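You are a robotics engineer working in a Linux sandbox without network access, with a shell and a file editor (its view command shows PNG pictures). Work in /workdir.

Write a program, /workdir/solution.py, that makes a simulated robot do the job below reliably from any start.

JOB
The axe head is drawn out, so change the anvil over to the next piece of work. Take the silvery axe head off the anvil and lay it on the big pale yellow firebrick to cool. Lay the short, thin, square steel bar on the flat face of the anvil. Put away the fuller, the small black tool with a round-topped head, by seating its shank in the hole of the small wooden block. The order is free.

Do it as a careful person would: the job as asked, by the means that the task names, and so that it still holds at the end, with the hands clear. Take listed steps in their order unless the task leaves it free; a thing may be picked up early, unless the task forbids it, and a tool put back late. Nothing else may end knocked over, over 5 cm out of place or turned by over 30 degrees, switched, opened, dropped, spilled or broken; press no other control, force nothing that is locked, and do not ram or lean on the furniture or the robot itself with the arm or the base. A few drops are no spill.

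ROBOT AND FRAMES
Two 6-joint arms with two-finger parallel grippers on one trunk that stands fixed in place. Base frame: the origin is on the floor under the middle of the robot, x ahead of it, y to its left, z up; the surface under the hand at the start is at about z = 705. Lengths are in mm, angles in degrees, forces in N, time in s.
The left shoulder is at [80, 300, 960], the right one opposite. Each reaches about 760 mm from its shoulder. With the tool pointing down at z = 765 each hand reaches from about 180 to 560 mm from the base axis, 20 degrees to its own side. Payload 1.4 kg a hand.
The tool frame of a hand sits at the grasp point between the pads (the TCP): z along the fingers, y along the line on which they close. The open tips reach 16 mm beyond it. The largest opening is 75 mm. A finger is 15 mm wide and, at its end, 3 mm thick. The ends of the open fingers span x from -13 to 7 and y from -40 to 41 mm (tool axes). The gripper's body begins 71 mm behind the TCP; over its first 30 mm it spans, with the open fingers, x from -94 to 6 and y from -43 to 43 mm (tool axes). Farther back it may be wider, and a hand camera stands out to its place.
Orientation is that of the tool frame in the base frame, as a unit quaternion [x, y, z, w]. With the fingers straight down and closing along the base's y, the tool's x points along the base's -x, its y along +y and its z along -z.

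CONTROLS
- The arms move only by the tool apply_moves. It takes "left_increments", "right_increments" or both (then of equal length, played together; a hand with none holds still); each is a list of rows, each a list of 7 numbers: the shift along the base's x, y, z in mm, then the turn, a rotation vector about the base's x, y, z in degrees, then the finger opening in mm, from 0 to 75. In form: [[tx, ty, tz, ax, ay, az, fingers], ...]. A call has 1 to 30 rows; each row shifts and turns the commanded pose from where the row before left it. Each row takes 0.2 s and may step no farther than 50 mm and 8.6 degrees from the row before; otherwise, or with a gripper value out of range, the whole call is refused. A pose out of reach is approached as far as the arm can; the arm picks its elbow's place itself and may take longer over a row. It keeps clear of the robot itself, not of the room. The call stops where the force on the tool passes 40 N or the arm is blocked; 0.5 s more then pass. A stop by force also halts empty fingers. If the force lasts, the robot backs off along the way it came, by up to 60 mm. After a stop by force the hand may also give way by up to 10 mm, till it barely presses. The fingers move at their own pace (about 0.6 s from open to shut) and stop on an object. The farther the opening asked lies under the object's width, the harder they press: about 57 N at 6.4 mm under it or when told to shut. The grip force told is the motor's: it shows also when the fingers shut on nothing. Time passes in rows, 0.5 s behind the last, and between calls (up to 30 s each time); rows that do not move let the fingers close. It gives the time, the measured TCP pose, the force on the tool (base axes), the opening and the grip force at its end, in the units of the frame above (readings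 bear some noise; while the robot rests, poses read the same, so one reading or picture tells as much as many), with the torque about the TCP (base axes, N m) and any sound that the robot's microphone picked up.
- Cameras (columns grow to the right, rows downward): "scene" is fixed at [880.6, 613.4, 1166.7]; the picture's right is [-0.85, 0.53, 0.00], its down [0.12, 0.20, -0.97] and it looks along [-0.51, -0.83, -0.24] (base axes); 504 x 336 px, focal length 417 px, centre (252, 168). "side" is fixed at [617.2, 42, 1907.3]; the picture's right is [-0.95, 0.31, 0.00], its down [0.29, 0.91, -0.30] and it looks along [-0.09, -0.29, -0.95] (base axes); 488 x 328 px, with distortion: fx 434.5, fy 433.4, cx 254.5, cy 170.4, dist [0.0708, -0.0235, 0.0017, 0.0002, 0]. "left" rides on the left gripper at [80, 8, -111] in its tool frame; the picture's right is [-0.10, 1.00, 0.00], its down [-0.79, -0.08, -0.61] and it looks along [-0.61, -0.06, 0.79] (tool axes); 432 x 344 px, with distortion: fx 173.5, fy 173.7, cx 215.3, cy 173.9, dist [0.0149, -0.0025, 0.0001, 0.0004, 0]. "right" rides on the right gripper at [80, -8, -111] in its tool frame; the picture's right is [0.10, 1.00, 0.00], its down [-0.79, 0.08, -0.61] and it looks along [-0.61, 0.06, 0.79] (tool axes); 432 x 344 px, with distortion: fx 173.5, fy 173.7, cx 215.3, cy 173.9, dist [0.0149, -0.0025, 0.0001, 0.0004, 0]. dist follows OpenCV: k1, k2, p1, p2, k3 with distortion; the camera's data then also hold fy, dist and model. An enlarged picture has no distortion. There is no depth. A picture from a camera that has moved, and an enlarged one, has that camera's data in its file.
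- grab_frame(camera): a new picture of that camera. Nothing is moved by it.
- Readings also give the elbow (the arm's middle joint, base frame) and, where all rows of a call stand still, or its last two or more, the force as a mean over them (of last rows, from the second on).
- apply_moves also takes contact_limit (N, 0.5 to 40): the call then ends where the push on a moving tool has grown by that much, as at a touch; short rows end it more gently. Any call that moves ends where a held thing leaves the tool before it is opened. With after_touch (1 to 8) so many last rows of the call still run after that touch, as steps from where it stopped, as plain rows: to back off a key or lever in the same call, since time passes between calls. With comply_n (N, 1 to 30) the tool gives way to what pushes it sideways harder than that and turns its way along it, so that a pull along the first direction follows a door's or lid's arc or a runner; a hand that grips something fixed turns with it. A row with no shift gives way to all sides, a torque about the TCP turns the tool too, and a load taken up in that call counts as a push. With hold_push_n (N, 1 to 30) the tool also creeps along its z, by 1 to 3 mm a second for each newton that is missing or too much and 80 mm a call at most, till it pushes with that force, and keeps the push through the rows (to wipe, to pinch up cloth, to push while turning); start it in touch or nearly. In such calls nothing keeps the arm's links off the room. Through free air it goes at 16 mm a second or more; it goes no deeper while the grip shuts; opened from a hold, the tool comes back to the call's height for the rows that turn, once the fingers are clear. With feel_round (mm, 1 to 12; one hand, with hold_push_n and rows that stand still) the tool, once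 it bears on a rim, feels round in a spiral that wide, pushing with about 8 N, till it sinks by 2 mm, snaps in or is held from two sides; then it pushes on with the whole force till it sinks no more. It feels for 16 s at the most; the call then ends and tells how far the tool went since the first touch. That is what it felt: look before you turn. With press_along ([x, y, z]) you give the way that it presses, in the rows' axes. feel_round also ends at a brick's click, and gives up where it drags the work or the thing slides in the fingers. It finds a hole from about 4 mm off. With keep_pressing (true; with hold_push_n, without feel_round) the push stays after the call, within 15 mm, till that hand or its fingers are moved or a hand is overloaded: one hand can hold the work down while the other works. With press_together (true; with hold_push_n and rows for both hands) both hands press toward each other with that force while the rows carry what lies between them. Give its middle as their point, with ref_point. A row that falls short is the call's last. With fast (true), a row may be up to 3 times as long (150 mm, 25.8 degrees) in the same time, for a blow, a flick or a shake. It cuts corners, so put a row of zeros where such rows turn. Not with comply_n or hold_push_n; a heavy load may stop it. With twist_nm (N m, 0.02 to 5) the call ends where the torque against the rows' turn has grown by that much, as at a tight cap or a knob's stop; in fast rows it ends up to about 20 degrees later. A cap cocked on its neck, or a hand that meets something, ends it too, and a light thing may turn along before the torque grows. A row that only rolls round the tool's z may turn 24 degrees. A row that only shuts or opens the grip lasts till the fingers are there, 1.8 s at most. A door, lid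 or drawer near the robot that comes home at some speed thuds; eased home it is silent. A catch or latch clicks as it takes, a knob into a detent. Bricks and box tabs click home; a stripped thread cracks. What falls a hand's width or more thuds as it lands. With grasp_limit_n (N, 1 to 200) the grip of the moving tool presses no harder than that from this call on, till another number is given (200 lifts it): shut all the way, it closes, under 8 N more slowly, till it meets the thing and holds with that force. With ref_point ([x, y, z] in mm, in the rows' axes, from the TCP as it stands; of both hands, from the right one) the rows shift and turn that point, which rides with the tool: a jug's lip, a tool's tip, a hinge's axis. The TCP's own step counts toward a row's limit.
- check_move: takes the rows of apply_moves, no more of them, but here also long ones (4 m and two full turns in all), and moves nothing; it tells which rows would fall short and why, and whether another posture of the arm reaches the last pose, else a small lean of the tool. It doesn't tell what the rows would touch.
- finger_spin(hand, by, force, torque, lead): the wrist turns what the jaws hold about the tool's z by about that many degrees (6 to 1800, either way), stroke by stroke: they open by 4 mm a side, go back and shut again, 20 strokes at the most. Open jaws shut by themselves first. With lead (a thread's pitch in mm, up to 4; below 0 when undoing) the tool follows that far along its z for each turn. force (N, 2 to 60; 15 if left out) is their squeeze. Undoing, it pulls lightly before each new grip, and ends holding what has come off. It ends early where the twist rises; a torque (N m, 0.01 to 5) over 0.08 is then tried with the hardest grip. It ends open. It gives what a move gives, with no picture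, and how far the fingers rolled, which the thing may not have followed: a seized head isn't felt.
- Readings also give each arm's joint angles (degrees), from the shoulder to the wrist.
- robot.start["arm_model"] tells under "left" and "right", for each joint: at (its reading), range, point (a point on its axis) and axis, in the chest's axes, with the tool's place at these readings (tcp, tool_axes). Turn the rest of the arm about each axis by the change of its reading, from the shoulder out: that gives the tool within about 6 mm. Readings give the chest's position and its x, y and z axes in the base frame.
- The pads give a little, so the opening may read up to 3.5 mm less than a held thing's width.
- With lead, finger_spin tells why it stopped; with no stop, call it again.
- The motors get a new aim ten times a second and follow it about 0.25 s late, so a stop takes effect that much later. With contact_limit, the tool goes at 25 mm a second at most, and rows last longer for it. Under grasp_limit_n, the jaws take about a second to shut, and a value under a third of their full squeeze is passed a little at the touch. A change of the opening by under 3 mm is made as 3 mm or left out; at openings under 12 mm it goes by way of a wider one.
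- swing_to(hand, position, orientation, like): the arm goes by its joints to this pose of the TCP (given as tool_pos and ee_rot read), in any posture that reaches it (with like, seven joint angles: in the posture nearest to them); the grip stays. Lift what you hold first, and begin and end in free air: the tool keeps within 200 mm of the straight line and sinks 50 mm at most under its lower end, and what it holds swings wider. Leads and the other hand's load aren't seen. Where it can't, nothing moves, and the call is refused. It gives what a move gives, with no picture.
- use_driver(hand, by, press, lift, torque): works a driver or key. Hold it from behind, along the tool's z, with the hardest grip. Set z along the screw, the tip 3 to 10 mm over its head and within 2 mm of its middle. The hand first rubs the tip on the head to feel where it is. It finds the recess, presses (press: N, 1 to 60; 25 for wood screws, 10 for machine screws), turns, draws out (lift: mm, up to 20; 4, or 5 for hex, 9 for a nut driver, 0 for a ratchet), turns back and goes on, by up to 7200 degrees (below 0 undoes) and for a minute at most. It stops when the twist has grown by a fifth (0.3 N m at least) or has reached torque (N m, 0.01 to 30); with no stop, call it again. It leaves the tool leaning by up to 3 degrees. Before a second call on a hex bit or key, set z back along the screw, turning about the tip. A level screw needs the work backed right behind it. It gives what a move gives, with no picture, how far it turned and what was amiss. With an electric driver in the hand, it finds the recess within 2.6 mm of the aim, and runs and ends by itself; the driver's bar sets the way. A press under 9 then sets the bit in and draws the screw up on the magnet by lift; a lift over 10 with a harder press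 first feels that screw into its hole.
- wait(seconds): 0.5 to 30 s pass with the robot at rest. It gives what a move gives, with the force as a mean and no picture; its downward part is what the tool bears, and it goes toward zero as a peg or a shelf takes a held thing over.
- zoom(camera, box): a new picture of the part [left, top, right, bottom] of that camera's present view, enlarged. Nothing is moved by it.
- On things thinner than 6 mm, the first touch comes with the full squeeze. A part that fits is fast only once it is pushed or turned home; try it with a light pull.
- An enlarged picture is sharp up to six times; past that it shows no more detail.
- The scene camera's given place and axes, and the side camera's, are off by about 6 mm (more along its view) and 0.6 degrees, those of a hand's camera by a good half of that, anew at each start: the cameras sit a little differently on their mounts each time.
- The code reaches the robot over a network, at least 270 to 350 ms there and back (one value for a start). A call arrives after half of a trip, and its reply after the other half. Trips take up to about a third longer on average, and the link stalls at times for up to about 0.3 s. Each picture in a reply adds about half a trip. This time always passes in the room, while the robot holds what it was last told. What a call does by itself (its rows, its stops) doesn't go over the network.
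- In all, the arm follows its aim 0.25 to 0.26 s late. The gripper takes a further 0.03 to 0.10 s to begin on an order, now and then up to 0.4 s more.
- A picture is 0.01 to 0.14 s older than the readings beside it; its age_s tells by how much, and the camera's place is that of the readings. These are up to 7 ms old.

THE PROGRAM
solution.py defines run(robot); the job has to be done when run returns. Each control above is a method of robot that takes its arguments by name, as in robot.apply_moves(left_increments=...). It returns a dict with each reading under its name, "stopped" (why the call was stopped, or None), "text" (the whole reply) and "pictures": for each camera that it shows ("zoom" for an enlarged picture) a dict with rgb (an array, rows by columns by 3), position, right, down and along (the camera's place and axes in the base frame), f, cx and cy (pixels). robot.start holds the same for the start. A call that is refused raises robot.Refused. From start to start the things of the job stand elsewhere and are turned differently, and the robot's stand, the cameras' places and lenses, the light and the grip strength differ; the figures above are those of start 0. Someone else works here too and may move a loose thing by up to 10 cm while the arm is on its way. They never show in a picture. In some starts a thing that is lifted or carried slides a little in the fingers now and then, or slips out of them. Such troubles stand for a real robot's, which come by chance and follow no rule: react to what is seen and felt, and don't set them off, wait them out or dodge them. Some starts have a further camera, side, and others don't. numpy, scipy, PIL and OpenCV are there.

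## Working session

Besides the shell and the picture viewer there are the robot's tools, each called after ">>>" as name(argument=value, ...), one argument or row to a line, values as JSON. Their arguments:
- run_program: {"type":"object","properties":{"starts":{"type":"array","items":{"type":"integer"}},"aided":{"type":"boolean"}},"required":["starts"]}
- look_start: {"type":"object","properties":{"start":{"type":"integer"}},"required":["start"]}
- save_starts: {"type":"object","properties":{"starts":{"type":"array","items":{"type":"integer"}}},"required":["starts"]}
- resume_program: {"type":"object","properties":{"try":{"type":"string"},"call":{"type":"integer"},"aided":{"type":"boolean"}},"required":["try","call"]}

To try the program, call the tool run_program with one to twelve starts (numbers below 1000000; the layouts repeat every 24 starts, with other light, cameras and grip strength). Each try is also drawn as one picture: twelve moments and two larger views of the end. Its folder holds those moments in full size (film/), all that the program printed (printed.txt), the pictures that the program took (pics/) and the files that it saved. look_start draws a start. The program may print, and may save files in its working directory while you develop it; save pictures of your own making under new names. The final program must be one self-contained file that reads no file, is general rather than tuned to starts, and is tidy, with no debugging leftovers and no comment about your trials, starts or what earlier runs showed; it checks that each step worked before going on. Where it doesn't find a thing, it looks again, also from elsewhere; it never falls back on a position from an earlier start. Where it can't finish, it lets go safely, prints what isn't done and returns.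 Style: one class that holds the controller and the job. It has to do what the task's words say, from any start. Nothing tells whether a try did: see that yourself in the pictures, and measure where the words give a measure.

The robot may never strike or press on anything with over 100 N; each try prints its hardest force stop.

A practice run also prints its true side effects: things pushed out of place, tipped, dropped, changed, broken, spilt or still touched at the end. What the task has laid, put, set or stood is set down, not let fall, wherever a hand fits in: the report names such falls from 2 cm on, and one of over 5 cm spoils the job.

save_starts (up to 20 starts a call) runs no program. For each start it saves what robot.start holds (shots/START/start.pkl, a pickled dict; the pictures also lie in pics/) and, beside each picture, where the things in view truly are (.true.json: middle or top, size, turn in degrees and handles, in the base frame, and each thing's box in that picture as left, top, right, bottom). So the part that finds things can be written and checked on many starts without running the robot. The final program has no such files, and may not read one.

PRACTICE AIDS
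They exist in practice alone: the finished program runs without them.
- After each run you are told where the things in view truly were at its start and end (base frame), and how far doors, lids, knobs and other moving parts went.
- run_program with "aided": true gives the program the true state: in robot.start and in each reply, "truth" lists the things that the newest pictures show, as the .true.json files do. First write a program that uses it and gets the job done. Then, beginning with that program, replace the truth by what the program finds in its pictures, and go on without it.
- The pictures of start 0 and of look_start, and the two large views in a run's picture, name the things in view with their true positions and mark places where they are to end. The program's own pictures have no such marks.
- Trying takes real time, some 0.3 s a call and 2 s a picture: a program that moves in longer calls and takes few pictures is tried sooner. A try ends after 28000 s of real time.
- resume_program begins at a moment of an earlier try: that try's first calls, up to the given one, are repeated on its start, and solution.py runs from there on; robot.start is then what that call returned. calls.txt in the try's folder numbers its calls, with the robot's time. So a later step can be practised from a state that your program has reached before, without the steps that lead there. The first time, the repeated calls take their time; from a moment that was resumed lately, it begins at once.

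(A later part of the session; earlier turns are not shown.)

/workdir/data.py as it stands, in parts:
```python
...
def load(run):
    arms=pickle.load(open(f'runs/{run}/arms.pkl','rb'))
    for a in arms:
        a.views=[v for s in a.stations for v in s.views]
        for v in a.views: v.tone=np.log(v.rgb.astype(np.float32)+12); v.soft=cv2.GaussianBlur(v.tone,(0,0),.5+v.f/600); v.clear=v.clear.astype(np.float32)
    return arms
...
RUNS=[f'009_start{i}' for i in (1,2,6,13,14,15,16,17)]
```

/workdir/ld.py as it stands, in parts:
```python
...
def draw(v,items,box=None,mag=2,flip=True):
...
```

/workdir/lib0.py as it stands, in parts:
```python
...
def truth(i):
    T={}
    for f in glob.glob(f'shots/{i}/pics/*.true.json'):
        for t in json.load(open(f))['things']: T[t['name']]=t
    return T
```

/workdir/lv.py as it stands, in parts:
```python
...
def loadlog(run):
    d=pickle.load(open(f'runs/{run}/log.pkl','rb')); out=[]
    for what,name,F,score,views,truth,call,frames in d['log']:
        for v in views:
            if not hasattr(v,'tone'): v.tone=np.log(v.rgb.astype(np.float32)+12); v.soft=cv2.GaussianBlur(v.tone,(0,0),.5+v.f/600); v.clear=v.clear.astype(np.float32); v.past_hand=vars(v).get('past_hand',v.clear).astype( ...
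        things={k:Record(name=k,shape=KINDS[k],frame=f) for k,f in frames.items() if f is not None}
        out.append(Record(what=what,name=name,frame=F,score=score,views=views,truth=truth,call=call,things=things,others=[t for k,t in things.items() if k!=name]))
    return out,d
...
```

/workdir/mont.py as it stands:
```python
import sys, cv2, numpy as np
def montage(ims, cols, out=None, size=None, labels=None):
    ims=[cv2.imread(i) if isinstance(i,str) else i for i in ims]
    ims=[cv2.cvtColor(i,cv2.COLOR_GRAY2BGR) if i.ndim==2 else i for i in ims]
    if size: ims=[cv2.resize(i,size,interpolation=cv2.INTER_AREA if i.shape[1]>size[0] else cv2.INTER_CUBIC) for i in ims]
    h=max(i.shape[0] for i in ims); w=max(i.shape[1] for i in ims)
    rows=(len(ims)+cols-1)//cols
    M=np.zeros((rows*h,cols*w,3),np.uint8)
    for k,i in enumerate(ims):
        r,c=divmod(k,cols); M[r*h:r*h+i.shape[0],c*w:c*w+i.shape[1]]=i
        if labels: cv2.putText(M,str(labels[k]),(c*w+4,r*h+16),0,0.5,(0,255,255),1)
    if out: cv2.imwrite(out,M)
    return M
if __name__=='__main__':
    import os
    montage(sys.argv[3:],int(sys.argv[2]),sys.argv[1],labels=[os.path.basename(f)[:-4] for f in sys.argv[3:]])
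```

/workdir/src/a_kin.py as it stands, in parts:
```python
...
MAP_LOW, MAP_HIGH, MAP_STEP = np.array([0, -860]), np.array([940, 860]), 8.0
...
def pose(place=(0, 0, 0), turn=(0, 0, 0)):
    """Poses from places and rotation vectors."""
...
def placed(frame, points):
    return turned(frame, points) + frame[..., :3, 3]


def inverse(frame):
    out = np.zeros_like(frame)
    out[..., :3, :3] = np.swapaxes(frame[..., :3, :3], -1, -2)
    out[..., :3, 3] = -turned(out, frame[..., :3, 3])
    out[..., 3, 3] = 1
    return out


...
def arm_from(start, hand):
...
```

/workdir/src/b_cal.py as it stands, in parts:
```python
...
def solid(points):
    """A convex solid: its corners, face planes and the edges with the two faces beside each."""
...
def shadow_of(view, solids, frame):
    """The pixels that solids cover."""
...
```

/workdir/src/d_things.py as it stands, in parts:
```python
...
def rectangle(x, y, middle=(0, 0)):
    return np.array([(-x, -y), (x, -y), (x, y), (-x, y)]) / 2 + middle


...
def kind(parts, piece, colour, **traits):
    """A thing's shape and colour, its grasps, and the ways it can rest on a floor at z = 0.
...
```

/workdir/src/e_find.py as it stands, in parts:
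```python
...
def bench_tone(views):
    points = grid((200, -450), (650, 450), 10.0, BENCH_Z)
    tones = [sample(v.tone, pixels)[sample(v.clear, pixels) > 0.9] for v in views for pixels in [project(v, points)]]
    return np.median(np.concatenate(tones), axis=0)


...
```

```bash
cd /workdir && cat src/c_fit.py src/e_find.py; cat lv.py sl.sh p1.py ed.py
```

```text
# ---------------------------------------------------------------- fitting shapes to pictures

def shape_from(parts, piece):
    """A shape of convex parts, with its outer edges cut into short pieces."""
    pieces = []
    for part in parts:
        others = [p for p in parts if p is not part]
        for (a, b), sides in zip(part.ends, part.sides):
            count = max(1, round(np.linalg.norm(b - a) / piece))
            for share in (np.arange(count) + 0.5) / count:
                if not others or depth_outside(others, a + share * (b - a)) > 0.2:
                    pieces.append([a + share * (b - a), (b - a) / count, *sides])
    pieces = np.array(pieces)
    return Record(parts=parts, middles=pieces[:, 0], runs=pieces[:, 1], sides=pieces[:, 2:],
                  corners=np.concatenate([p.corners for p in parts]))


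def outline(shape, frame, view, screens):
    """The edge pieces that a view shows, with their pixel normals pointing outward."""
    eye = placed(inverse(frame), view.pose[:3, 3])
    facing = dot(shape.sides, (eye - shape.middles)[:, None]) > 0
    rim = facing.sum(1) == 1
    keep = rim | facing.all(1) & (dot(shape.sides[:, 0], shape.sides[:, 1]) < 0.7)
    keep[keep] = ~hidden(shape.parts, eye, shape.middles[keep], 0.3)
    points = placed(frame, shape.middles[keep])
    pixels = project(view, points)
    seen = sample(view.clear, pixels) > 0.9
    for other in screens:
        back = inverse(other.frame)
        seen &= ~hidden(other.shape.body, placed(back, view.pose[:3, 3]), placed(back, points + 4 * unit(view.pose[:3, 3] - points)), 0)
    keep[keep] = seen
    points, pixels = points[seen], pixels[seen]
    runs = project(view, points + turned(frame, shape.runs[keep])) - pixels
    normals = unit(runs[:, ::-1] * [1, -1])
    outward = project(view, points + turned(frame, shape.sides[keep].sum(1))) - pixels
    return Record(points=points, pixels=pixels, runs=runs, rim=rim[keep],
                  normals=normals * np.where(dot(normals, outward) < 0, -1, 1)[:, None],
                  scale=view.f / np.maximum((points - view.pose[:3, 3]) @ view.pose[:3, 2], 5))


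def profiles(image, edge, offsets):
    """An image across each edge piece, averaged along the piece."""
    across = edge.pixels[:, None] + offsets[..., None] * edge.normals[:, None]
    return sample(image, across[:, :, None] + edge.runs[:, None, None] * np.linspace(-0.4, 0.4, 4)[:, None]).mean(2)


def nearest_steps(view, edge, reach):
    """How far (pixels) from each piece the picture's tone steps, and how clearly (0 to 1)."""
    step = np.maximum(reach * edge.scale / 6, 0.7)
    tones = profiles(view.tone, edge, step[:, None] * np.arange(-8, 9))
    rise = np.linalg.norm(tones[:, 2:] - tones[:, :-2], axis=-1)
    best = 1 + (rise * np.exp(-np.linspace(-1, 1, 15) ** 2))[:, 1:-1].argmax(1)
    left, peak, right = (rise[np.arange(len(best)), best + k] for k in (-1, 0, 1))
    fine = np.clip((right - left) / np.maximum(4 * peak - 2 * left - 2 * right, 1e-6), -1, 1)
    return (best - 7 + fine) * step, peak ** 2 / (peak ** 2 + 0.15 ** 2)


def fit_pose(shape, frame, views, spread, reaches, screens=()):
    """Move a shape onto the edges in the views; spread says how freely it shifts and turns."""
    start, moved, normal = frame, np.zeros(6), np.diag(np.asarray(spread, float) ** -2)
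    for reach in reaches:
        slopes, gaps, weights, lengths, slack = [], [], [], [], []
        for view in views:
            edge = outline(shape, frame, view, screens)
            gap, clarity = nearest_steps(view, edge, reach)
            push = np.column_stack([edge.normals, -dot(edge.normals, edge.pixels - view.centre) / view.f]) @ view.pose[:3, :3].T
            slopes.append(np.hstack([push, np.radians(np.cross(edge.points - frame[:3, 3], push))]))
            gaps.append(gap / edge.scale)
            weights.append(clarity)
            lengths.append(np.linalg.norm(edge.runs, axis=1) / edge.scale * np.where(edge.rim, 1, 0.4))
            slack.append(0.5 + 0.7 / edge.scale)
        slopes, gaps, weights, lengths, slack = map(np.concatenate, (slopes, gaps, weights, lengths, slack))
        change = np.zeros(6)
        for tolerance in (reach, reach / 2, reach / 4):
            misfit = (gaps - slopes @ change) / np.maximum(tolerance, slack)
            trust = weights * lengths / 10 / slack ** 2 / (1 + misfit ** 2) ** 2
            change = np.linalg.solve(normal + (slopes.T * trust) @ slopes, slopes.T @ (trust * gaps) - normal @ moved)
        moved += change
        frame = nudged(start, moved)
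    return frame


# ---------------------------------------------------------------- finding things

def grid(low, high, step, height=0.0):
    xs, ys = np.meshgrid(np.arange(low[0], high[0], step), np.arange(low[1], high[1], step), indexing="ij")
    return np.stack([xs, ys, np.full(xs.shape, height)], -1)


def bench_tone(views):
    points = grid((200, -450), (650, 450), 10.0, BENCH_Z)
    tones = [sample(v.tone, pixels)[sample(v.clear, pixels) > 0.9] for v in views for pixels in [project(v, points)]]
    return np.median(np.concatenate(tones), axis=0)


def likeness(view, colour):
    """How well each pixel fits a colour, anywhere between its shaded and its lit form."""
    (dark, light, spread), (red, green, blue) = colour, np.moveaxis(view.soft - view.bench, -1, 0)
    share = np.clip((green - dark[0]) / (light[0] - dark[0]), 0, 1)[..., None]
    misfit = (((np.stack([green, red - green, blue - green], -1) - dark - share * (light - dark)) / spread) ** 2).sum(-1)
    return np.float32(1 / (1 + (misfit / 4) ** 2))


def blobs(shape, views, likes, points, allowed, count):
    """The places and yaws on a level grid at which a patch of the thing's size and colour stands out."""
    step = points[1, 0, 0] - points[0, 0, 0]
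    total, weight = np.zeros((2,) + points.shape[:2], np.float32)
    for view, like in zip(views, likes):
        pixels = project(view, points + Z * shape.size[2] * shape.bulk)
        seen = sample(view.clear, pixels) * (view.f / np.linalg.norm(points - view.pose[:3, 3], axis=-1))
        total, weight = total + seen * sample(like, pixels), weight + seen
    picture = np.float32(total / (weight + 0.05))
    half = step * np.ceil((np.linalg.norm(shape.size[:2]) / 2 + 25) / step)
    around = grid((-half, -half), (half + 1, half + 1), step)
    yaws, answers = np.arange(0, 180, max(4, 800 / shape.size[0])), []
    for yaw in yaws:
        outside = (np.abs(turned(spin(Z, -yaw), around)) - shape.size / 2)[..., :2].max(-1)
        core, rim = np.clip(0.5 - outside / step, 0, 1), np.abs(outside - 15) < 9
        answers.append(cv2.filter2D(picture, -1, np.float32(core / core.sum() - rim / rim.sum())))
    best = np.max(answers, axis=0) * allowed
    peaks = np.argwhere(best == ndimage.maximum_filter(best, int(40 / step)))
    peaks = peaks[np.argsort(-best[tuple(peaks.T)])[:count]]
    return [(points[i, j], yaws[np.argmax([a[i, j] for a in answers])]) for i, j in peaks if best[i, j] > 0.05]


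def contrasts(view, like, edge, pixels):
    """How far edge pieces, put at pixels, have the thing's colour inside and another outside."""
    across = edge.normals * np.maximum(2.5 * edge.scale, 1.3)[:, None]
    step = np.linalg.norm(sample(view.soft, pixels - across) - sample(view.soft, pixels + across), axis=-1)
    return sample(like, pixels - across) * (1 - sample(like, pixels + across) + 2 * step / (step + 0.2)) / 3


def weakest_side(edge, support):
    """The support of an outline, in which a short side that has none counts as much as a long one."""
    sides = np.exp(6 * (edge.normals @ turned(spin(Z, np.arange(0, 360, 45)), X)[:, :2].T - 1))
    sides *= (np.linalg.norm(edge.runs, axis=1) / edge.scale * edge.rim)[:, None]
    weights = np.minimum(sides.sum(0), 12) + 1e-9
    return weights.sum() / (weights / (support @ sides / (sides.sum(0) + 1e-9) + 0.15)).sum(-1) - 0.15


def ratings(shape, frame, views, likes, shifts, screens, sharp=False):
    """How well the views show a shape at a pose, for each of some shifts; sharp also asks for exact edges."""
    total, weight, longest = np.zeros(len(shifts)), 1e-6, 0.0
    for view, like in zip(views, likes):
        edge = outline(shape, frame, view, screens)
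        if edge.rim.any():
            support = contrasts(view, like, edge, project(view, edge.points + shifts[:, None]))
            if sharp:
                gap, clarity = nearest_steps(view, edge, 2)
                support = np.sqrt(support * clarity / (1 + (gap / (0.6 * edge.scale + 0.7)) ** 2))
            lengths = np.linalg.norm(edge.runs, axis=1) * edge.rim
            total, weight = total + lengths.sum() * weakest_side(edge, support), weight + lengths.sum()
            longest = max(longest, (lengths / edge.scale).sum())
    enough = shape.size.max() * (1.3 if len(views) > 1 else 0.5)  # a single close view may show the thing end on
    return total / weight * min(longest / enough, 1)


def best_fit(shape, guesses, views, shifts, spread, screens=(), likes=None):
    """The best fit of a shape from guesses (pose and weight), each of which may be off by any of some shifts."""
    likes, starts, fits = likes or [likeness(view, shape.colour) for view in views], [], []
    for frame, weight in guesses:
        scores = ratings(shape, frame, views, likes, shifts, screens) * weight
        for _ in range(3 if len(guesses) < 12 else 1):
            starts.append((scores.max(), weight, pose(shifts[scores.argmax()]) @ frame))
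            scores[np.linalg.norm(shifts - shifts[scores.argmax()], axis=1) < 7] = -1
    for _, weight, frame in sorted(starts, key=lambda start: -start[0])[:8]:
        frame = fit_pose(shape, frame, views, spread, (6, 5, 4, 3, 2), screens)
        fits.append(Record(frame=frame, score=weight * ratings(shape, frame, views, likes, np.zeros((1, 3)), screens, True)[0]))
    return max(fits, key=lambda fit: fit.score)


def shifts_within(reach):
    return grid((-reach, -reach), (reach + 1, reach + 1), 4.0).reshape(-1, 3)


def shifts_across(view, reach):
    return turned(view.pose, shifts_within(reach))


def search(shape, views, floors, screens, count):
    """Fits of a thing resting on one of some floors, the best first.

    A floor is a level grid with its mask, the thing's rests on it, and places to try whatever their colour.
    """
    likes, fits = [likeness(view, shape.colour) for view in views], []
    for points, allowed, rests, places in floors:
        for place, yaw in places or blobs(shape, views, likes, points, allowed, count):
            sharpness = [sample(v.clear, project(v, place)) * v.f / np.linalg.norm(v.pose[:3, 3] - place) for v in views]
            best, plain = np.argsort(sharpness)[-4:], not places and shape.size[0] > 2 * shape.size[1]
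            guesses = [(pose(place, (yaw + turn) * Z) @ rest, 0.92 if i else 1)
                       for turn in range(0, shape.period, 180 if plain else 12) for i, rest in enumerate(rests)]
            fits.append(best_fit(shape, guesses, [views[i] for i in best], shifts_within(20 if plain else 36), RESTING,
                                 screens, [likes[i] for i in best]))
    return sorted(fits, key=lambda fit: -fit.score)
exec(open('ld.py').read())
def loadlog(run):
    d=pickle.load(open(f'runs/{run}/log.pkl','rb')); out=[]
    for what,name,F,score,views,truth,call,frames in d['log']:
        for v in views:
            if not hasattr(v,'tone'): v.tone=np.log(v.rgb.astype(np.float32)+12); v.soft=cv2.GaussianBlur(v.tone,(0,0),.5+v.f/600); v.clear=v.clear.astype(np.float32); v.past_hand=vars(v).get('past_hand',v.clear).astype(np.float32)
        things={k:Record(name=k,shape=KINDS[k],frame=f) for k,f in frames.items() if f is not None}
        out.append(Record(what=what,name=name,frame=F,score=score,views=views,truth=truth,call=call,things=things,others=[t for k,t in things.items() if k!=name]))
    return out,d
def pic(e,i=-1,box=None,F=None):
    v=Record(**vars(e.views[i]))
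    if e.what=='held': v.clear=v.past_hand
    im=draw(v,[(KINDS[e.name],e.frame if F is None else F)],box); im=cv2.resize(im,(432,344) if box is None else (344,344),interpolation=cv2.INTER_AREA)
    cv2.putText(im,f'{e.call} {e.what} {e.name} {e.score:.2f}',(4,16),0,.5,(0,255,255),1); return im
if __name__=='__main__':
    ims=[]
    for a in sys.argv[1:]:
        if '_' in a: log,_=loadlog(a); continue
        c,*n=a.split(':'); e=[e for e in log if e.call==int(c) and e.views and (not n or n[0] in (e.name,e.what))][0]
        ims+=[pic(e,i) for i in range(len(e.views))][-2:]
    montage(ims,4,'pics/a.png')
# short log
grep -v -e 'survey ' $1/lines.txt | awk '{k=$0; sub(/^ *[0-9]+ t *[0-9]+ /,"",k); split(k,a," "); key=$1 a[1] a[2]; if (a[1]=="find" && key==last) next; last=key; print}' | sed -e 's/  */ /g' -e 's/\[ /[/g' -e 's/true yaw/T/' -e 's/tilt/t/g' -e 's/yaw/y/' -e 's/recognise/rec/' | cut -c1-${2:-150}
# offline planner check
exec(open('data.py').read()); exec(open('src/g_job.py').read())
class J(AnvilChange):
    def report(s,*a): pass
def lean(T): return f'{T[:3,3].round()} lean {np.degrees(np.arccos(-T[2,2])):.0f} head {np.degrees(np.arctan2(T[1,2],T[0,2])):.0f}'
def job_for(run):
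    R,L=load(run); F=true_frames(R.views[-1].truth); F['fuller']=true_frames(R.views[0].truth)['fuller']; V=[v for v in R.views if v.tag=='survey']
    b=bench_tone(V)
    for v in V: v.bench=b
    st=pickle.load(open(f'shots/{run[9:]}/start.pkl','rb')); j=J(Record(start=st))
    for k,t in j.things.items(): t.frame=F[k]
    j.unknown=carve(V,j.others()); j.arms[0].survey=V
    return j
def show(j,t):
    t0=time.time(); s=j.plan(t)
    if s is None: print(t.name,'NO PLAN'); return None,None
    a=s.arm; a.held=inverse(s.grasp); a.thing=t; F=t.frame; t.frame=None; a.q=backward(a,F@s.grasp); G,final=j.destination(s,False); a.thing=None
    print(f'{t.name} {a.name} cost {s.cost:.1f} w{s.width} pick {lean(F@s.grasp)} q{backward(a,F@s.grasp).round()} -> {"GOAL" if final else "stop"} {lean(G@s.grasp)} q{backward(a,G@s.grasp).round()} tilt {np.degrees(np.arccos(G[2,2].clip(-1,1))):.0f} {time.time()-t0:.1f}s')
    t.frame=G; return s,final
if __name__=='__main__':
  for run in [RUNS[0],RUNS[1],RUNS[4]]:
    j=job_for(run); print(run,j.brick.frame[:3,3])
    for t in (j.axe,j.bar,j.fuller):
        for _ in range(3):
            if show(j,t)[1] in (None,True): break
import sys
def sub(p,*pairs):
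    p='src/'+p+'.py' if '.' not in p else p; s=open(p).read()
    for a,b in zip(pairs[::2],pairs[1::2]):
        if s.count(a)!=1: print('!! count',s.count(a),repr(a[:70])); continue
        s=s.replace(a,b)
    open(p,'w').write(s)
def cut(p,a,b,new):
    p='src/'+p+'.py'; s=open(p).read(); i=s.index(a); j=s.index(b,i) if b else len(s); open(p,'w').write(s[:i]+new+s[j:])
```

View /workdir/start0/pics/000_side.png

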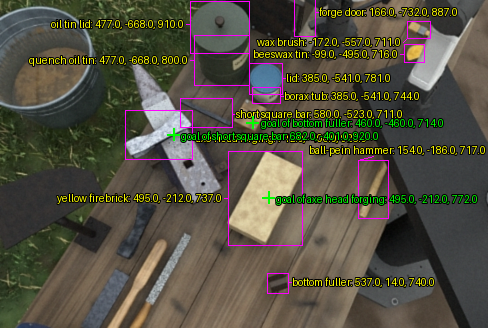

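```bash
cd /workdir && sh sl.sh runs/015_start3 170; ls runs/015_start3 runs/015_start3/film; cat ld.py | head -40; cat data.py
```

```text
 18 t 65 find axe [711.2 -335. 919.8] y 11 t 0 s 0.61 err [-0.8 0. -6.2] T -169 t 0
 18 t 65 plan right axe [722.1 -332.7 936.8] y -162 t 120 s 6.48
 21 t 80 rec axe [717.6 -330.8 921.1] y 12 t 0 s 0.64 err [5.6 4.2 -4.9] T -169 t 0
 24 t 93 grasp axe [717.1 -329.7 921.5] y 12 t 0 s 0.00 gaps [75.1, 75.1]
 28 t 102 held axe [711.7 -329.4 946. ] y 13 t 3 s 0.48 err [5.7 3.6 0. ] T -169 t 3 ch [-2.9 -0.8 -3. ] [-1.7 0.1 0. ]
 28 t 102 goal axe [483.8 -149.5 776.1] y 45 t 3 s 3.49
 31 t 116 rec brick [493.8 -138.7 731.3] y 45 t 0 s 0.74 err [-1.2 2.3 -5.7] T -135 t 0
 32 t 116 held axe [478.2 -150.8 862.7] y 43 t 1 s 0.46 err [3.2 5.2 -0.3] T -138 t 1 ch [0.1 0.3 0.1] [0.9 0.5 0.4]
 32 t 116 goal axe [479.8 -158.6 773.9] y 55 t 3 s 2.71
 lag 8 [10.4 3.3 15.7]
 39 t 149 laid axe [490.8 -153.6 782.8] y 56 t 6 s 0.00 gaps [30.3, 75.1]
 46 t 170 find axe [485.9 -160.5 777. ] y 54 t 6 s 0.63 err [-3.1 -0.5 -4. ] T -126 t 4
 50 t 183 find bar [576.7 -452.3 706.4] y 135 t 0 s 0.56 err [-3.3 0.7 -4.6] T -45 t 0
 50 t 183 plan right bar [576.7 -452.3 722. ] y 135 t 150 s 8.59
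 54 t 200 rec bar [576.4 -452.6 708.2] y 135 t 0 s 0.54 err [-3.6 0.4 -2.8] T -45 t 0
 56 t 212 grasp bar [582.1 -453.4 707.8] y 135 t 1 s 0.00 gaps [44.5, 75.1]
 64 t 231 find bar [558.3 -548.6 706.3] y 132 t 0 s 0.52 err [-2.7 -0.6 -4.7] T -48 t 0
 64 t 231 plan right bar [558.3 -548.6 722. ] y 132 t 140 s 11.58
 71 t 267 rec bar [552.4 -554.1 704.8] y 131 t 0 s 0.49 err [-8.6 -6.1 -6.2] T -48 t 0
 73 t 279 grasp bar [577.6 -534.9 706.9] y 133 t 4 s 0.00 gaps [43.2, 75.1]
 81 t 301 find bar [543.6 -558.8 706.7] y 131 t 0 s 0.46 err [-2.4 -0.8 -4.3] T -49 t 0
 81 t 301 plan right bar [543.6 -558.8 722. ] y 131 t 145 s 13.81
 STOP 82 'stopped in row 23 (right hand): the force on the tool passed its limit at 40 N (the readin'
 90 t 332 find bar [561.6 -541.1 706.1] y 146 t 0 s 0.62 err [-2.4 -0.1 -4.9] T -34 t 0
 90 t 332 plan right bar [561.6 -541.1 722. ] y 146 t 140 s 13.35
 93 t 345 rec bar [562.9 -542. 708.7] y 146 t 0 s 0.58 err [-1.1 -1. -2.3] T -34 t 0
 96 t 360 grasp bar [566.7 -544.4 706.7] y 145 t 1 s 0.00 gaps [43.9, 75.1]
100 t 368 held bar [564.1 -541.9 734.4] y 146 t 1 s 0.84 err [0.1 -1.9 -3.6] T -34 t 1 ch [-1.2 -0. 2.2] [-0.6 1.1 0.3]
100 t 368 goal bar [676.8 -329.9 927.8] y 171 t 9 s 1.87
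103 t 377 held bar [679.6 -332.2 1010.5] y 171 t 6 s 0.66 err [5.6 1.8 -13.5] T -10 t 13 ch [5.2 0.7 6.9] [-0.5 6.1 0.1]
103 t 377 goal bar [676.8 -329.9 923.7] y 171 t 3 s 0.29
 lag 8 [1.1 0.2 2.3]
 lag 16 [2.8 -0.7 11.1]
109 t 405 laid bar [680.8 -330.9 919.6] y 171 t 5 s 0.00 gaps [11.2, 75.1]
116 t 421 find bar [679.7 -331.4 919.6] y 170 t 0 s 0.70 err [2.7 0.6 -6.4] T -9 t 0
120 t 430 find fuller [534.9 85.5 736.6] y -180 t 0 s 0.66 err [-2.1 0.5 -3.4] T -90 t 0
120 t 430 plan right fuller [557.1 85.6 726.8] y -180 t 135 s 7.64
123 t 446 rec fuller [537.8 86.1 737.7] y 180 t 0 s 0.79 err [0.8 1.1 -2.3] T -90 t 0
126 t 460 grasp fuller [537.2 86.2 738. ] y 180 t 0 s 0.00 gaps [75.1, 75.1]
130 t 468 held fuller [534.2 82.7 757.2] y 180 t 1 s 0.89 err [0.2 1.7 -1.8] T -90 t 1 ch [-1.6 0.2 -1.2] [-0. 0.2 0.1]
130 t 468 goal fuller [456.1 -388.2 754.8] y 135 t 0 s 4.23
134 t 489 rec block [458.8 -391.5 722.3] y 45 t 0 s 0.65
135 t 489 held fuller [457.1 -388.1 852.6] y 135 t 1 s 0.85 err [0.1 -2.1 -2.4] T -135 t 1 ch [0.6 -0.6 0.1] [-0.1 -0.2 0. ]
135 t 489 goal fuller [458.8 -391.5 751.3] y 135 t 0 s 2.50
138 t 498 held fuller [452.8 -389.3 793.1] y 135 t 1 s 0.77 err [-0.2 -1.3 -2.9] T -135 t 1 ch [-0.6 0.1 -0.7] [-0.1 -0.8 0.3]
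138 t 498 rec block [459.8 -391.3 722.8] y 45 t 0 s 0.61
 end [-7. 0.2 12.9]
144 t 522 held fuller [455.2 -389.8 783.8] y 135 t 7 s 0.72 err [0.2 -0.8 -5.2] T -134 t 1 ch [1.5 0. 2.2] [0.3 7.5 -0.1]
144 t 522 rec block [459.8 -391. 722.8] y 45 t 0 s 0.55
 end [-8.8 2.4 3.9]
147 t 531 held fuller [456.1 -390.6 787.8] y 135 t 4 s 0.68 err [0.1 -0.6 -4.2] T -135 t 6 ch [-0.8 0.4 -1. ] [0.4 -3.7 -0.1]
147 t 531 rec block [460.1 -390.6 722.6] y 45 t 0 s 0.58
 end [-2.1 -2.3 7.9]
152 t 551 held fuller [456. -389.7 786.6] y 135 t 4 s 0.74 err [-0. -1.7 -3.4] T -134 t 3 ch [-0.2 -0. -0.8] [0. -3.9 0.5]
152 t 551 rec block [459.9 -390.9 722.6] y 45 t 0 s 0.59
 end [-2.1 -0.8 6.8]
 depth [-0.4 -0. -12.1]
 seated [0.2 -1.2 -28.1]
159 t 591 laid fuller [459.4 -393.5 751.7] y 135 t 0 s 0.00 gaps [39.8, 75.1]
166 t 611 find fuller [457. -389.2 747.2] y 134 t 0 s 0.54 err [-2. 0.8 -1.8] T -136 t 0
errors [array([-2.1, 0. , -1.8, 0.8, -0.5, 5.8]), array([0., 0., 0., 0., 0., 0.])]
runs/015_start3:
calls.txt
film
film.png
lines.txt
log.pkl
pics
printed.txt
solution.py

runs/015_start3/film:
00_0s.png
01_24s.png
02_75s.png
03_98s.png
04_135s.png
05_179s.png
06_212s.png
07_279s.png
08_351s.png
09_441s.png
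10_517s.png
11_625s.png
import pickle,sys,time,glob
for f in sorted(glob.glob('src/[a-f]_*.py')): exec(compile(open(f).read(),f,'exec'))
np.set_printoptions(precision=2,suppress=True,linewidth=190)
from mont import montage
def draw(v,items,box=None,mag=2,flip=True):
    im=cv2.resize(v.rgb[...,::-1],None,fx=mag,fy=mag,interpolation=cv2.INTER_CUBIC); im=np.uint8(255*(im/255.)**0.7); P=[]
    for sh,F in items:
        e=outline(sh,F,v,()); P.append(e.pixels)
        for p,r,rim in zip(e.pixels,e.runs,e.rim):
            a=((p-r*.3+.5)*mag-.5)*8; b=((p+r*.3+.5)*mag-.5)*8
            cv2.line(im,tuple(np.int32(a).tolist()),tuple(np.int32(b).tolist()),(0,255,0) if rim else (0,200,255),1,cv2.LINE_AA,3)
    if box and len(P[0]):
        c=(P[0].min(0)+P[0].max(0))/2*mag; h=(P[0].max(0)-P[0].min(0)).max()*mag*box/2
        M=np.array([[1,0,h-c[0]],[0,1,h-c[1]]])*(200/h); im=cv2.warpAffine(im,M,(400,400),flags=cv2.INTER_LINEAR)
    return im[::-1,::-1].copy() if flip else im
def describe(F): return f'{F[:3,3]} yaw {np.degrees(np.arctan2(F[1,0],F[0,0])):.1f} tilt {np.degrees(np.arccos(np.clip(F[2,2],-1,1))):.1f}'
def scatter(x,y,c,xr,yr,size=(800,400),step=(50,5)):
    im=np.full((size[1],size[0],3),255,np.uint8); u=lambda x:int((x-xr[0])/(xr[1]-xr[0])*size[0]); w=lambda y:int((yr[1]-y)/(yr[1]-yr[0])*size[1])
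    for g in np.arange(np.ceil(xr[0]/step[0])*step[0],xr[1],step[0]): cv2.line(im,(u(g),0),(u(g),size[1]),(220,220,220)); cv2.putText(im,f'{g:g}',(u(g),size[1]-4),0,.4,(0,0,0))
    for g in np.arange(np.ceil(yr[0]/step[1])*step[1],yr[1],step[1]): cv2.line(im,(0,w(g)),(size[0],w(g)),(220,220,220)); cv2.putText(im,f'{g:g}',(0,w(g)),0,.4,(0,0,0))
    c=np.asarray(c,float); col=cv2.applyColorMap(np.uint8(255*(c-c.min())/(np.ptp(c)+1e-9))[:,None],cv2.COLORMAP_JET)[:,0]
    for a,b,k in zip(x,y,col): cv2.circle(im,(u(a),w(b)),2,k.tolist(),-1)
    return im
def ortho(v,F,xs,ys,z,res,g=20):
    gx,gy=np.meshgrid(np.arange(*xs,res),np.arange(ys[1],ys[0],-res)); P=placed(F,np.stack([gx,gy,np.full_like(gx,z)],-1))
    im=sample(v.rgb,project(v,P))[...,::-1].copy(); im=np.uint8(255*(im/255.)**0.8)
    for x in range(-400,401,g):
        for y in range(-400,401,g): cv2.circle(im,(int((x-xs[0])/res),int((ys[1]-y)/res)),1,(0,255,0),-1)
        if xs[0]<x<xs[1] and x%(2*g)==0: u=int((x-xs[0])/res); cv2.putText(im,str(x),(u-10,12),0,0.4,(0,255,255),1)
        if ys[0]<x<ys[1] and x%(2*g)==0: w=int((ys[1]-x)/res); cv2.putText(im,str(x),(2,w+4),0,0.4,(0,255,255),1)
    return im
exec(open('ld.py').read())
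def load(run):
    arms=pickle.load(open(f'runs/{run}/arms.pkl','rb'))
    for a in arms:
        a.views=[v for s in a.stations for v in s.views]
        for v in a.views: v.tone=np.log(v.rgb.astype(np.float32)+12); v.soft=cv2.GaussianBlur(v.tone,(0,0),.5+v.f/600); v.clear=v.clear.astype(np.float32)
    return arms
def true_frames(T):
    F={}
    def c(n): t=T[n]; return np.array(t.get('centre',t.get('top'))),t['yaw']
    for k,n,f in (('brick','yellow firebrick',lambda p,y:pose(p-[0,0,32],[0,0,y])),('block','hole in the wooden block',lambda p,y:pose(p-[0,0,9],[0,0,y])),
        ('anvil','anvil face',lambda p,y:pose(p,[0,0,y])),('bar','short square bar',lambda p,y:pose(p,[0,0,y])),
        ('fuller','bottom fuller',lambda p,y:pose(p-[0,0,35],[0,0,y+90])),('axe','axe head forging',lambda p,y:pose(p,[0,0,y+180])@pose([10,11,-6]))):
        if n in T: F[k]=f(*c(n))
    return F
RUNS=[f'009_start{i}' for i in (1,2,6,13,14,15,16,17)]
```

```bash
cd /workdir && cat > m1.py <<'E'
exec(open('lv.py').read().split("if __name__")[0])
def showmap(H,truth=None,mag=5,lo=(200,-800),hi=(860,200)):
    i0,j0=np.int32((np.array(lo)-MAP_LOW)/MAP_STEP); i1,j1=np.int32((np.array(hi)-MAP_LOW)/MAP_STEP)
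    h=H[i0:i1,j0:j1]; im=cv2.applyColorMap(np.uint8(np.clip((h-705)/220,0,1)*255),cv2.COLORMAP_JET)
    im=cv2.resize(im,None,fx=mag,fy=mag,interpolation=cv2.INTER_NEAREST)
    def px(p): return (int(((p[1]-MAP_LOW[1])/MAP_STEP-j0+.5)*mag),int(((p[0]-MAP_LOW[0])/MAP_STEP-i0+.5)*mag))
    for n,t in (truth or {}).items():
        if 'centre' in t and 'size' in t:
            c=np.array(t['centre']); s=np.array(t['size']); F=pose(c,[0,0,t.get('yaw',0)])
            if 'tin' in n or 'tub' in n or n=='lid': cv2.circle(im,px(c),int(s[0]/2/MAP_STEP*mag),(255,255,255),1)
            else: cv2.polylines(im,[np.int32([px(placed(F,(*p,0))) for p in rectangle(s[0],s[1])])],True,(255,255,255),1)
    return im[::-1,::-1].copy()
if __name__=='__main__':
    ims=[]
    for r in sys.argv[1:]:
        log,d=loadlog(r); ims.append(showmap(d['unknown'],log[0].truth))
    for n,t in log[0].truth.items(): print(n,{k:v for k,v in t.items() if k in('centre','top','size','yaw')})
    montage(ims,2,'pics/a.png')
E
python m1.py 015_start1 015_start4 015_start6 015_start3
```

```text
axe head forging {'centre': [712.0, -335.0, 926.0], 'size': [164.0, 63.0, 32.0], 'yaw': -169.0}
yellow firebrick {'centre': [495.0, -141.0, 737.0], 'size': [230.0, 114.0, 64.0], 'yaw': -135.0}
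short square bar {'centre': [580.0, -453.0, 711.0], 'size': [170.0, 12.0, 12.0], 'yaw': -45.0}
anvil face {'top': [682.0, -331.0, 920.0], 'size': [166.0, 66.0], 'yaw': -79.0}
bottom fuller {'centre': [537.0, 85.0, 740.0], 'size': [40.0, 44.0, 70.0], 'yaw': -90.0}
hole in the wooden block {'top': [460.0, -389.0, 714.0], 'size': [21.0, 21.0], 'yaw': -135.0}
lid {'centre': [385.0, -470.0, 781.0], 'size': [96.0, 96.0, 10.0], 'yaw': -135.0}
borax tub {'centre': [385.0, -470.0, 744.0], 'size': [88.0, 88.0, 77.0], 'yaw': -135.0}
cross-pein hammer {'centre': [665.0, 396.0, 721.0], 'size': [340.0, 115.0, 38.0], 'yaw': -135.0}
oil tin lid {'centre': [477.0, -598.0, 910.0], 'size': [160.0, 160.0, 31.0], 'yaw': -135.0}
quench oil tin {'centre': [477.0, -598.0, 800.0], 'size': [150.0, 150.0, 190.0], 'yaw': -135.0}
ball-pein hammer {'centre': [154.0, -115.0, 717.0], 'size': [286.0, 100.0, 30.0], 'yaw': -135.0}
forge door {'centre': [166.0, -661.0, 887.0]}
```

View /workdir/pics/a.png

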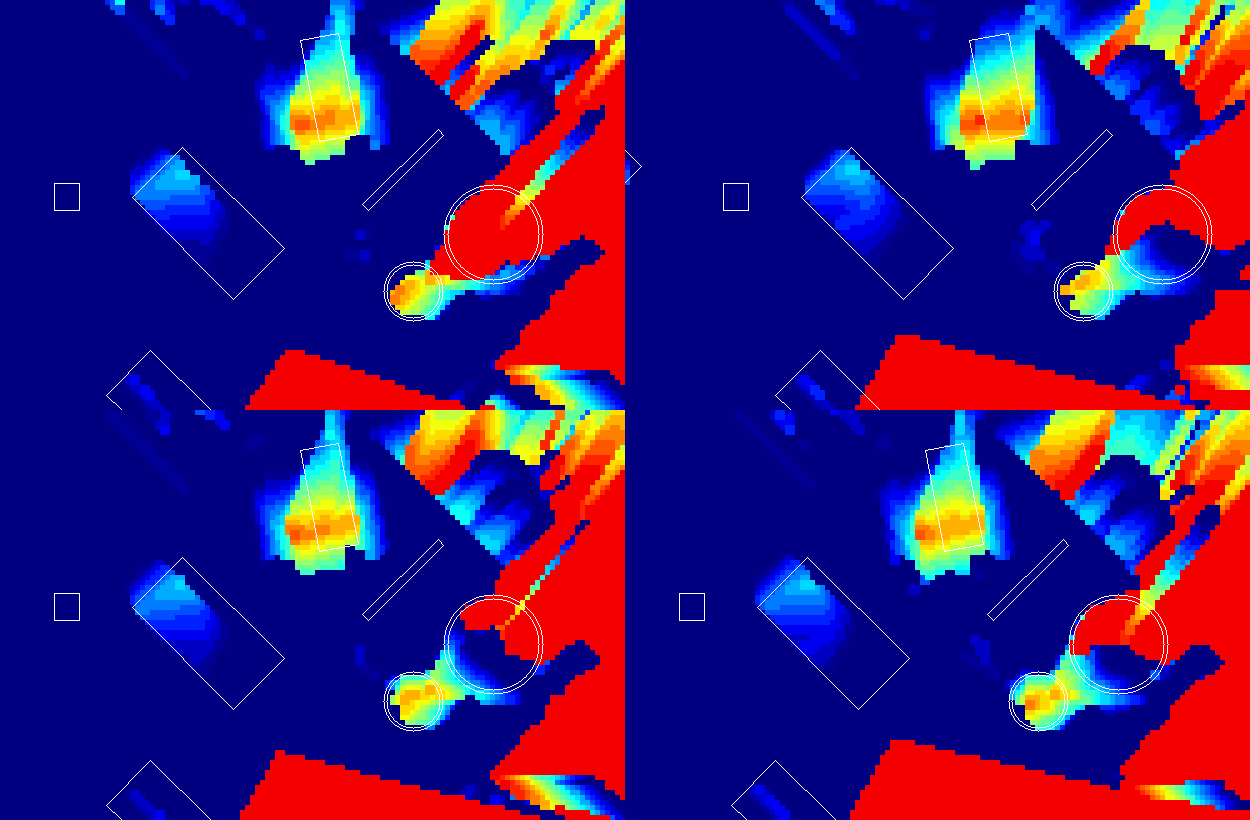

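```bash
cd /workdir && cat > m2.py <<'E'
exec(open('lv.py').read().split("if __name__")[0])
ims=[]
for r in sys.argv[1:]:
    log,d=loadlog(r); V=log[0].views
    for v in V[:4]:
        ims.append(draw(v,[],None,1))
montage(ims,4,'pics/a.png')
E
python m2.py 015_start1 015_start4 015_start3
```

```text
(no output)
```

View /workdir/pics/a.png

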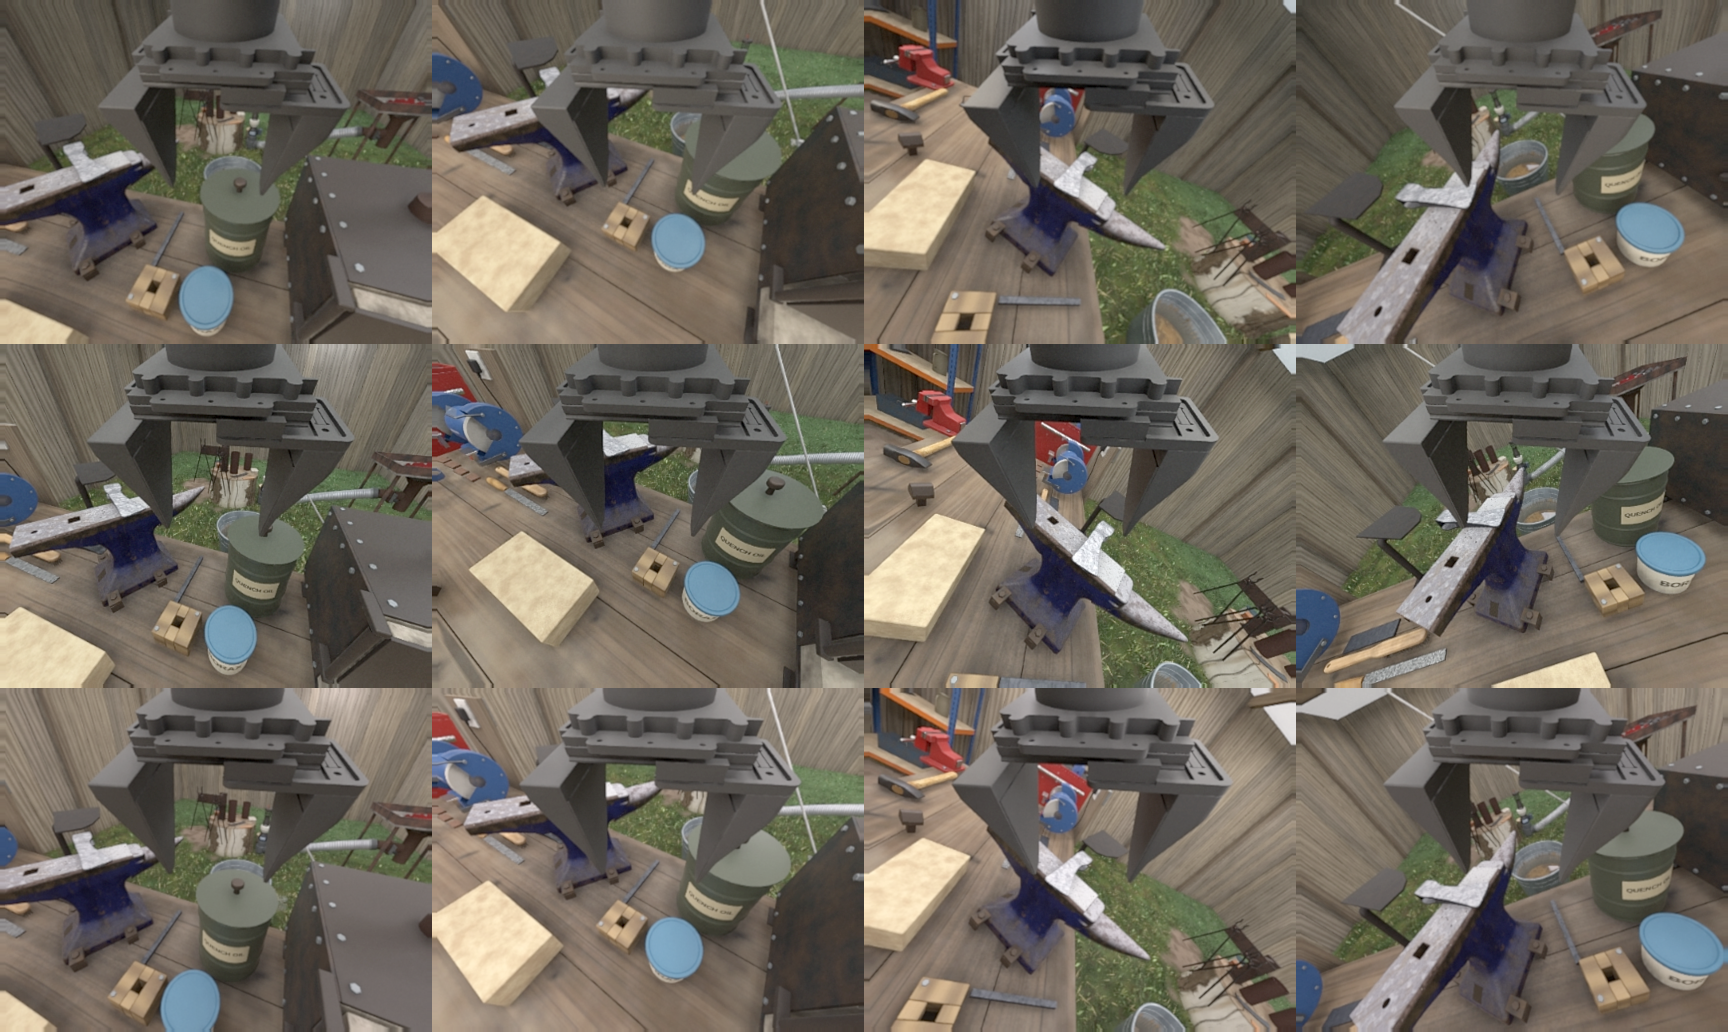

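```bash
cd /workdir && ls runs | tr '\n' ' '; cat > t1.py <<'E'
exec(open('data.py').read()); exec(open('lv.py').read().split("if __name__")[0].split('\n',1)[1])
def surveys():
    for r in RUNS:
        R,L=load(r); V=[v for v in R.views if v.tag=='survey']; b=bench_tone(V); T={}
        for v in R.views[::-1]: T.update(v.truth)
        for v in V: v.bench=b
        yield r,V,T
    for r in sorted(glob.glob('runs/01[3-9]_*/log.pkl')+glob.glob('runs/0[2-9][0-9]_*/log.pkl')):
        r=r.split('/')[1]; log,d=loadlog(r); T={}
        for e in log[::-1]: T.update(e.truth)
        if len(log[0].views)==7: yield r,log[0].views,T
def drum(radius, heights, sides=20):
    return solid([(radius * np.cos(a), radius * np.sin(a), z) for a in np.arange(sides) * 2 * np.pi / sides for z in heights])
if __name__=='__main__':
    tin=kind([drum(75,(0,190)),drum(80,(190,198))],20,[(0,0,0)]*3); tub=kind([drum(48,(71,81))],20,[(0,0,0)]*3); ims=[]
    for r,V,T in surveys():
        Ft=pose([*T['quench oil tin']['centre'][:2],705]); Fb=pose([*T['borax tub']['centre'][:2],705]); out=r
        for sh,F in ((tin,Ft),(tub,Fb)):
            px=[]
            for v in V:
                m=cv2.erode(shadow_of(v,sh.parts,F),np.ones((7,7)))*(v.clear>.9); t=(v.soft-v.bench)[m>0]; px.append(t)
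            t=np.concatenate(px); t=np.stack([t[:,1],t[:,0]-t[:,1],t[:,2]-t[:,1]],1); o=np.argsort(t[:,0]); n=len(o)
            out+=f' | {np.median(t[o[n//20:n//4]],0)} {np.median(t[o[n*6//10:n*8//10]],0)}'
        print(out)
        if len(ims)<8: ims+=[draw(v,[(tin,Ft),(tub,Fb)],None,2)[150:,200:] for v in V[:2]]
    montage(ims[:6],2,'pics/a.png')
    st=pickle.load(open('shots/3/start.pkl','rb')); a=arm_from(st,'right'); print(placed(inverse(a.tool),a.points))
E
python t1.py
```

```text
004_start0 005_start1 005_start5 006_start0 006_start1 006_start10 006_start11 006_start12 006_start2 006_start3 006_start4 006_start6 006_start7 006_start8 006_start9 007_start0 008_start1 008_start2 009_start1 009_start13 009_start14 009_start15 009_start16 009_start17 009_start2 009_start6 010_start1 010_start14 011_start13 011_start2 012_start13 012_start14 012_start2 013_start1 013_start14 013_start2 014_start1 015_start1 015_start3 015_start4 015_start6 009_start1 | [-0.52 -0.18 -0.05] [-0.03 -0.21  0.03] | [ 0.23 -0.49  0.35] [ 0.35 -0.51  0.35]
009_start2 | [-0.76 -0.2  -0.03] [-0.1  -0.22  0.03] | [ 0.24 -0.52  0.35] [ 0.31 -0.48  0.34]
009_start6 | [-0.74 -0.19 -0.03] [-0.07 -0.22  0.03] | [ 0.21 -0.5   0.35] [ 0.31 -0.48  0.34]
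009_start13 | [-0.68 -0.19 -0.03] [ 0.03 -0.21  0.04] | [ 0.22 -0.55  0.37] [ 0.3  -0.49  0.35]
009_start14 | [-0.75 -0.19 -0.04] [-0.06 -0.23  0.03] | [ 0.21 -0.49  0.34] [ 0.29 -0.53  0.35]
009_start15 | [-0.68 -0.19 -0.03] [ 0.02 -0.2   0.04] | [ 0.19 -0.51  0.37] [ 0.27 -0.52  0.37]
009_start16 | [-0.65 -0.19 -0.04] [-0.06 -0.21  0.03] | [ 0.24 -0.5   0.35] [ 0.31 -0.48  0.34]
009_start17 | [-0.74 -0.19 -0.03] [-0.01 -0.21  0.02] | [ 0.21 -0.51  0.35] [ 0.37 -0.49  0.35]
013_start1 | [-0.54 -0.18 -0.05] [-0.03 -0.22  0.03] | [ 0.25 -0.5   0.35] [ 0.33 -0.49  0.34]
013_start14 | [-0.76 -0.19 -0.03] [-0.08 -0.23  0.04] | [ 0.23 -0.52  0.35] [ 0.29 -0.55  0.36]
013_start2 | [-0.71 -0.19 -0.04] [-0.08 -0.22  0.03] | [ 0.28 -0.51  0.35] [ 0.35 -0.49  0.35]
015_start1 | [-0.53 -0.18 -0.05] [-0.03 -0.22  0.03] | [ 0.25 -0.5   0.35] [ 0.33 -0.48  0.34]
015_start3 | [-0.69 -0.19 -0.04] [ 0.02 -0.2   0.05] | [ 0.18 -0.54  0.37] [ 0.27 -0.52  0.36]
015_start4 | [-0.73 -0.2  -0.04] [-0.05 -0.22  0.03] | [ 0.25 -0.52  0.36] [ 0.32 -0.51  0.35]
015_start6 | [-0.69 -0.19 -0.03] [-0.01 -0.21  0.04] | [ 0.23 -0.49  0.35] [ 0.36 -0.5   0.35]
[[ 334.22    0.84  -29.86]
 [ 314.75    0.99  -71.01]
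 [ 198.92    1.93 -308.24]
 [ -43.98    0.49 -240.29]
 [ -83.54   -0.22 -166.3 ]
 [ -44.     -0.04 -130.98]]
```

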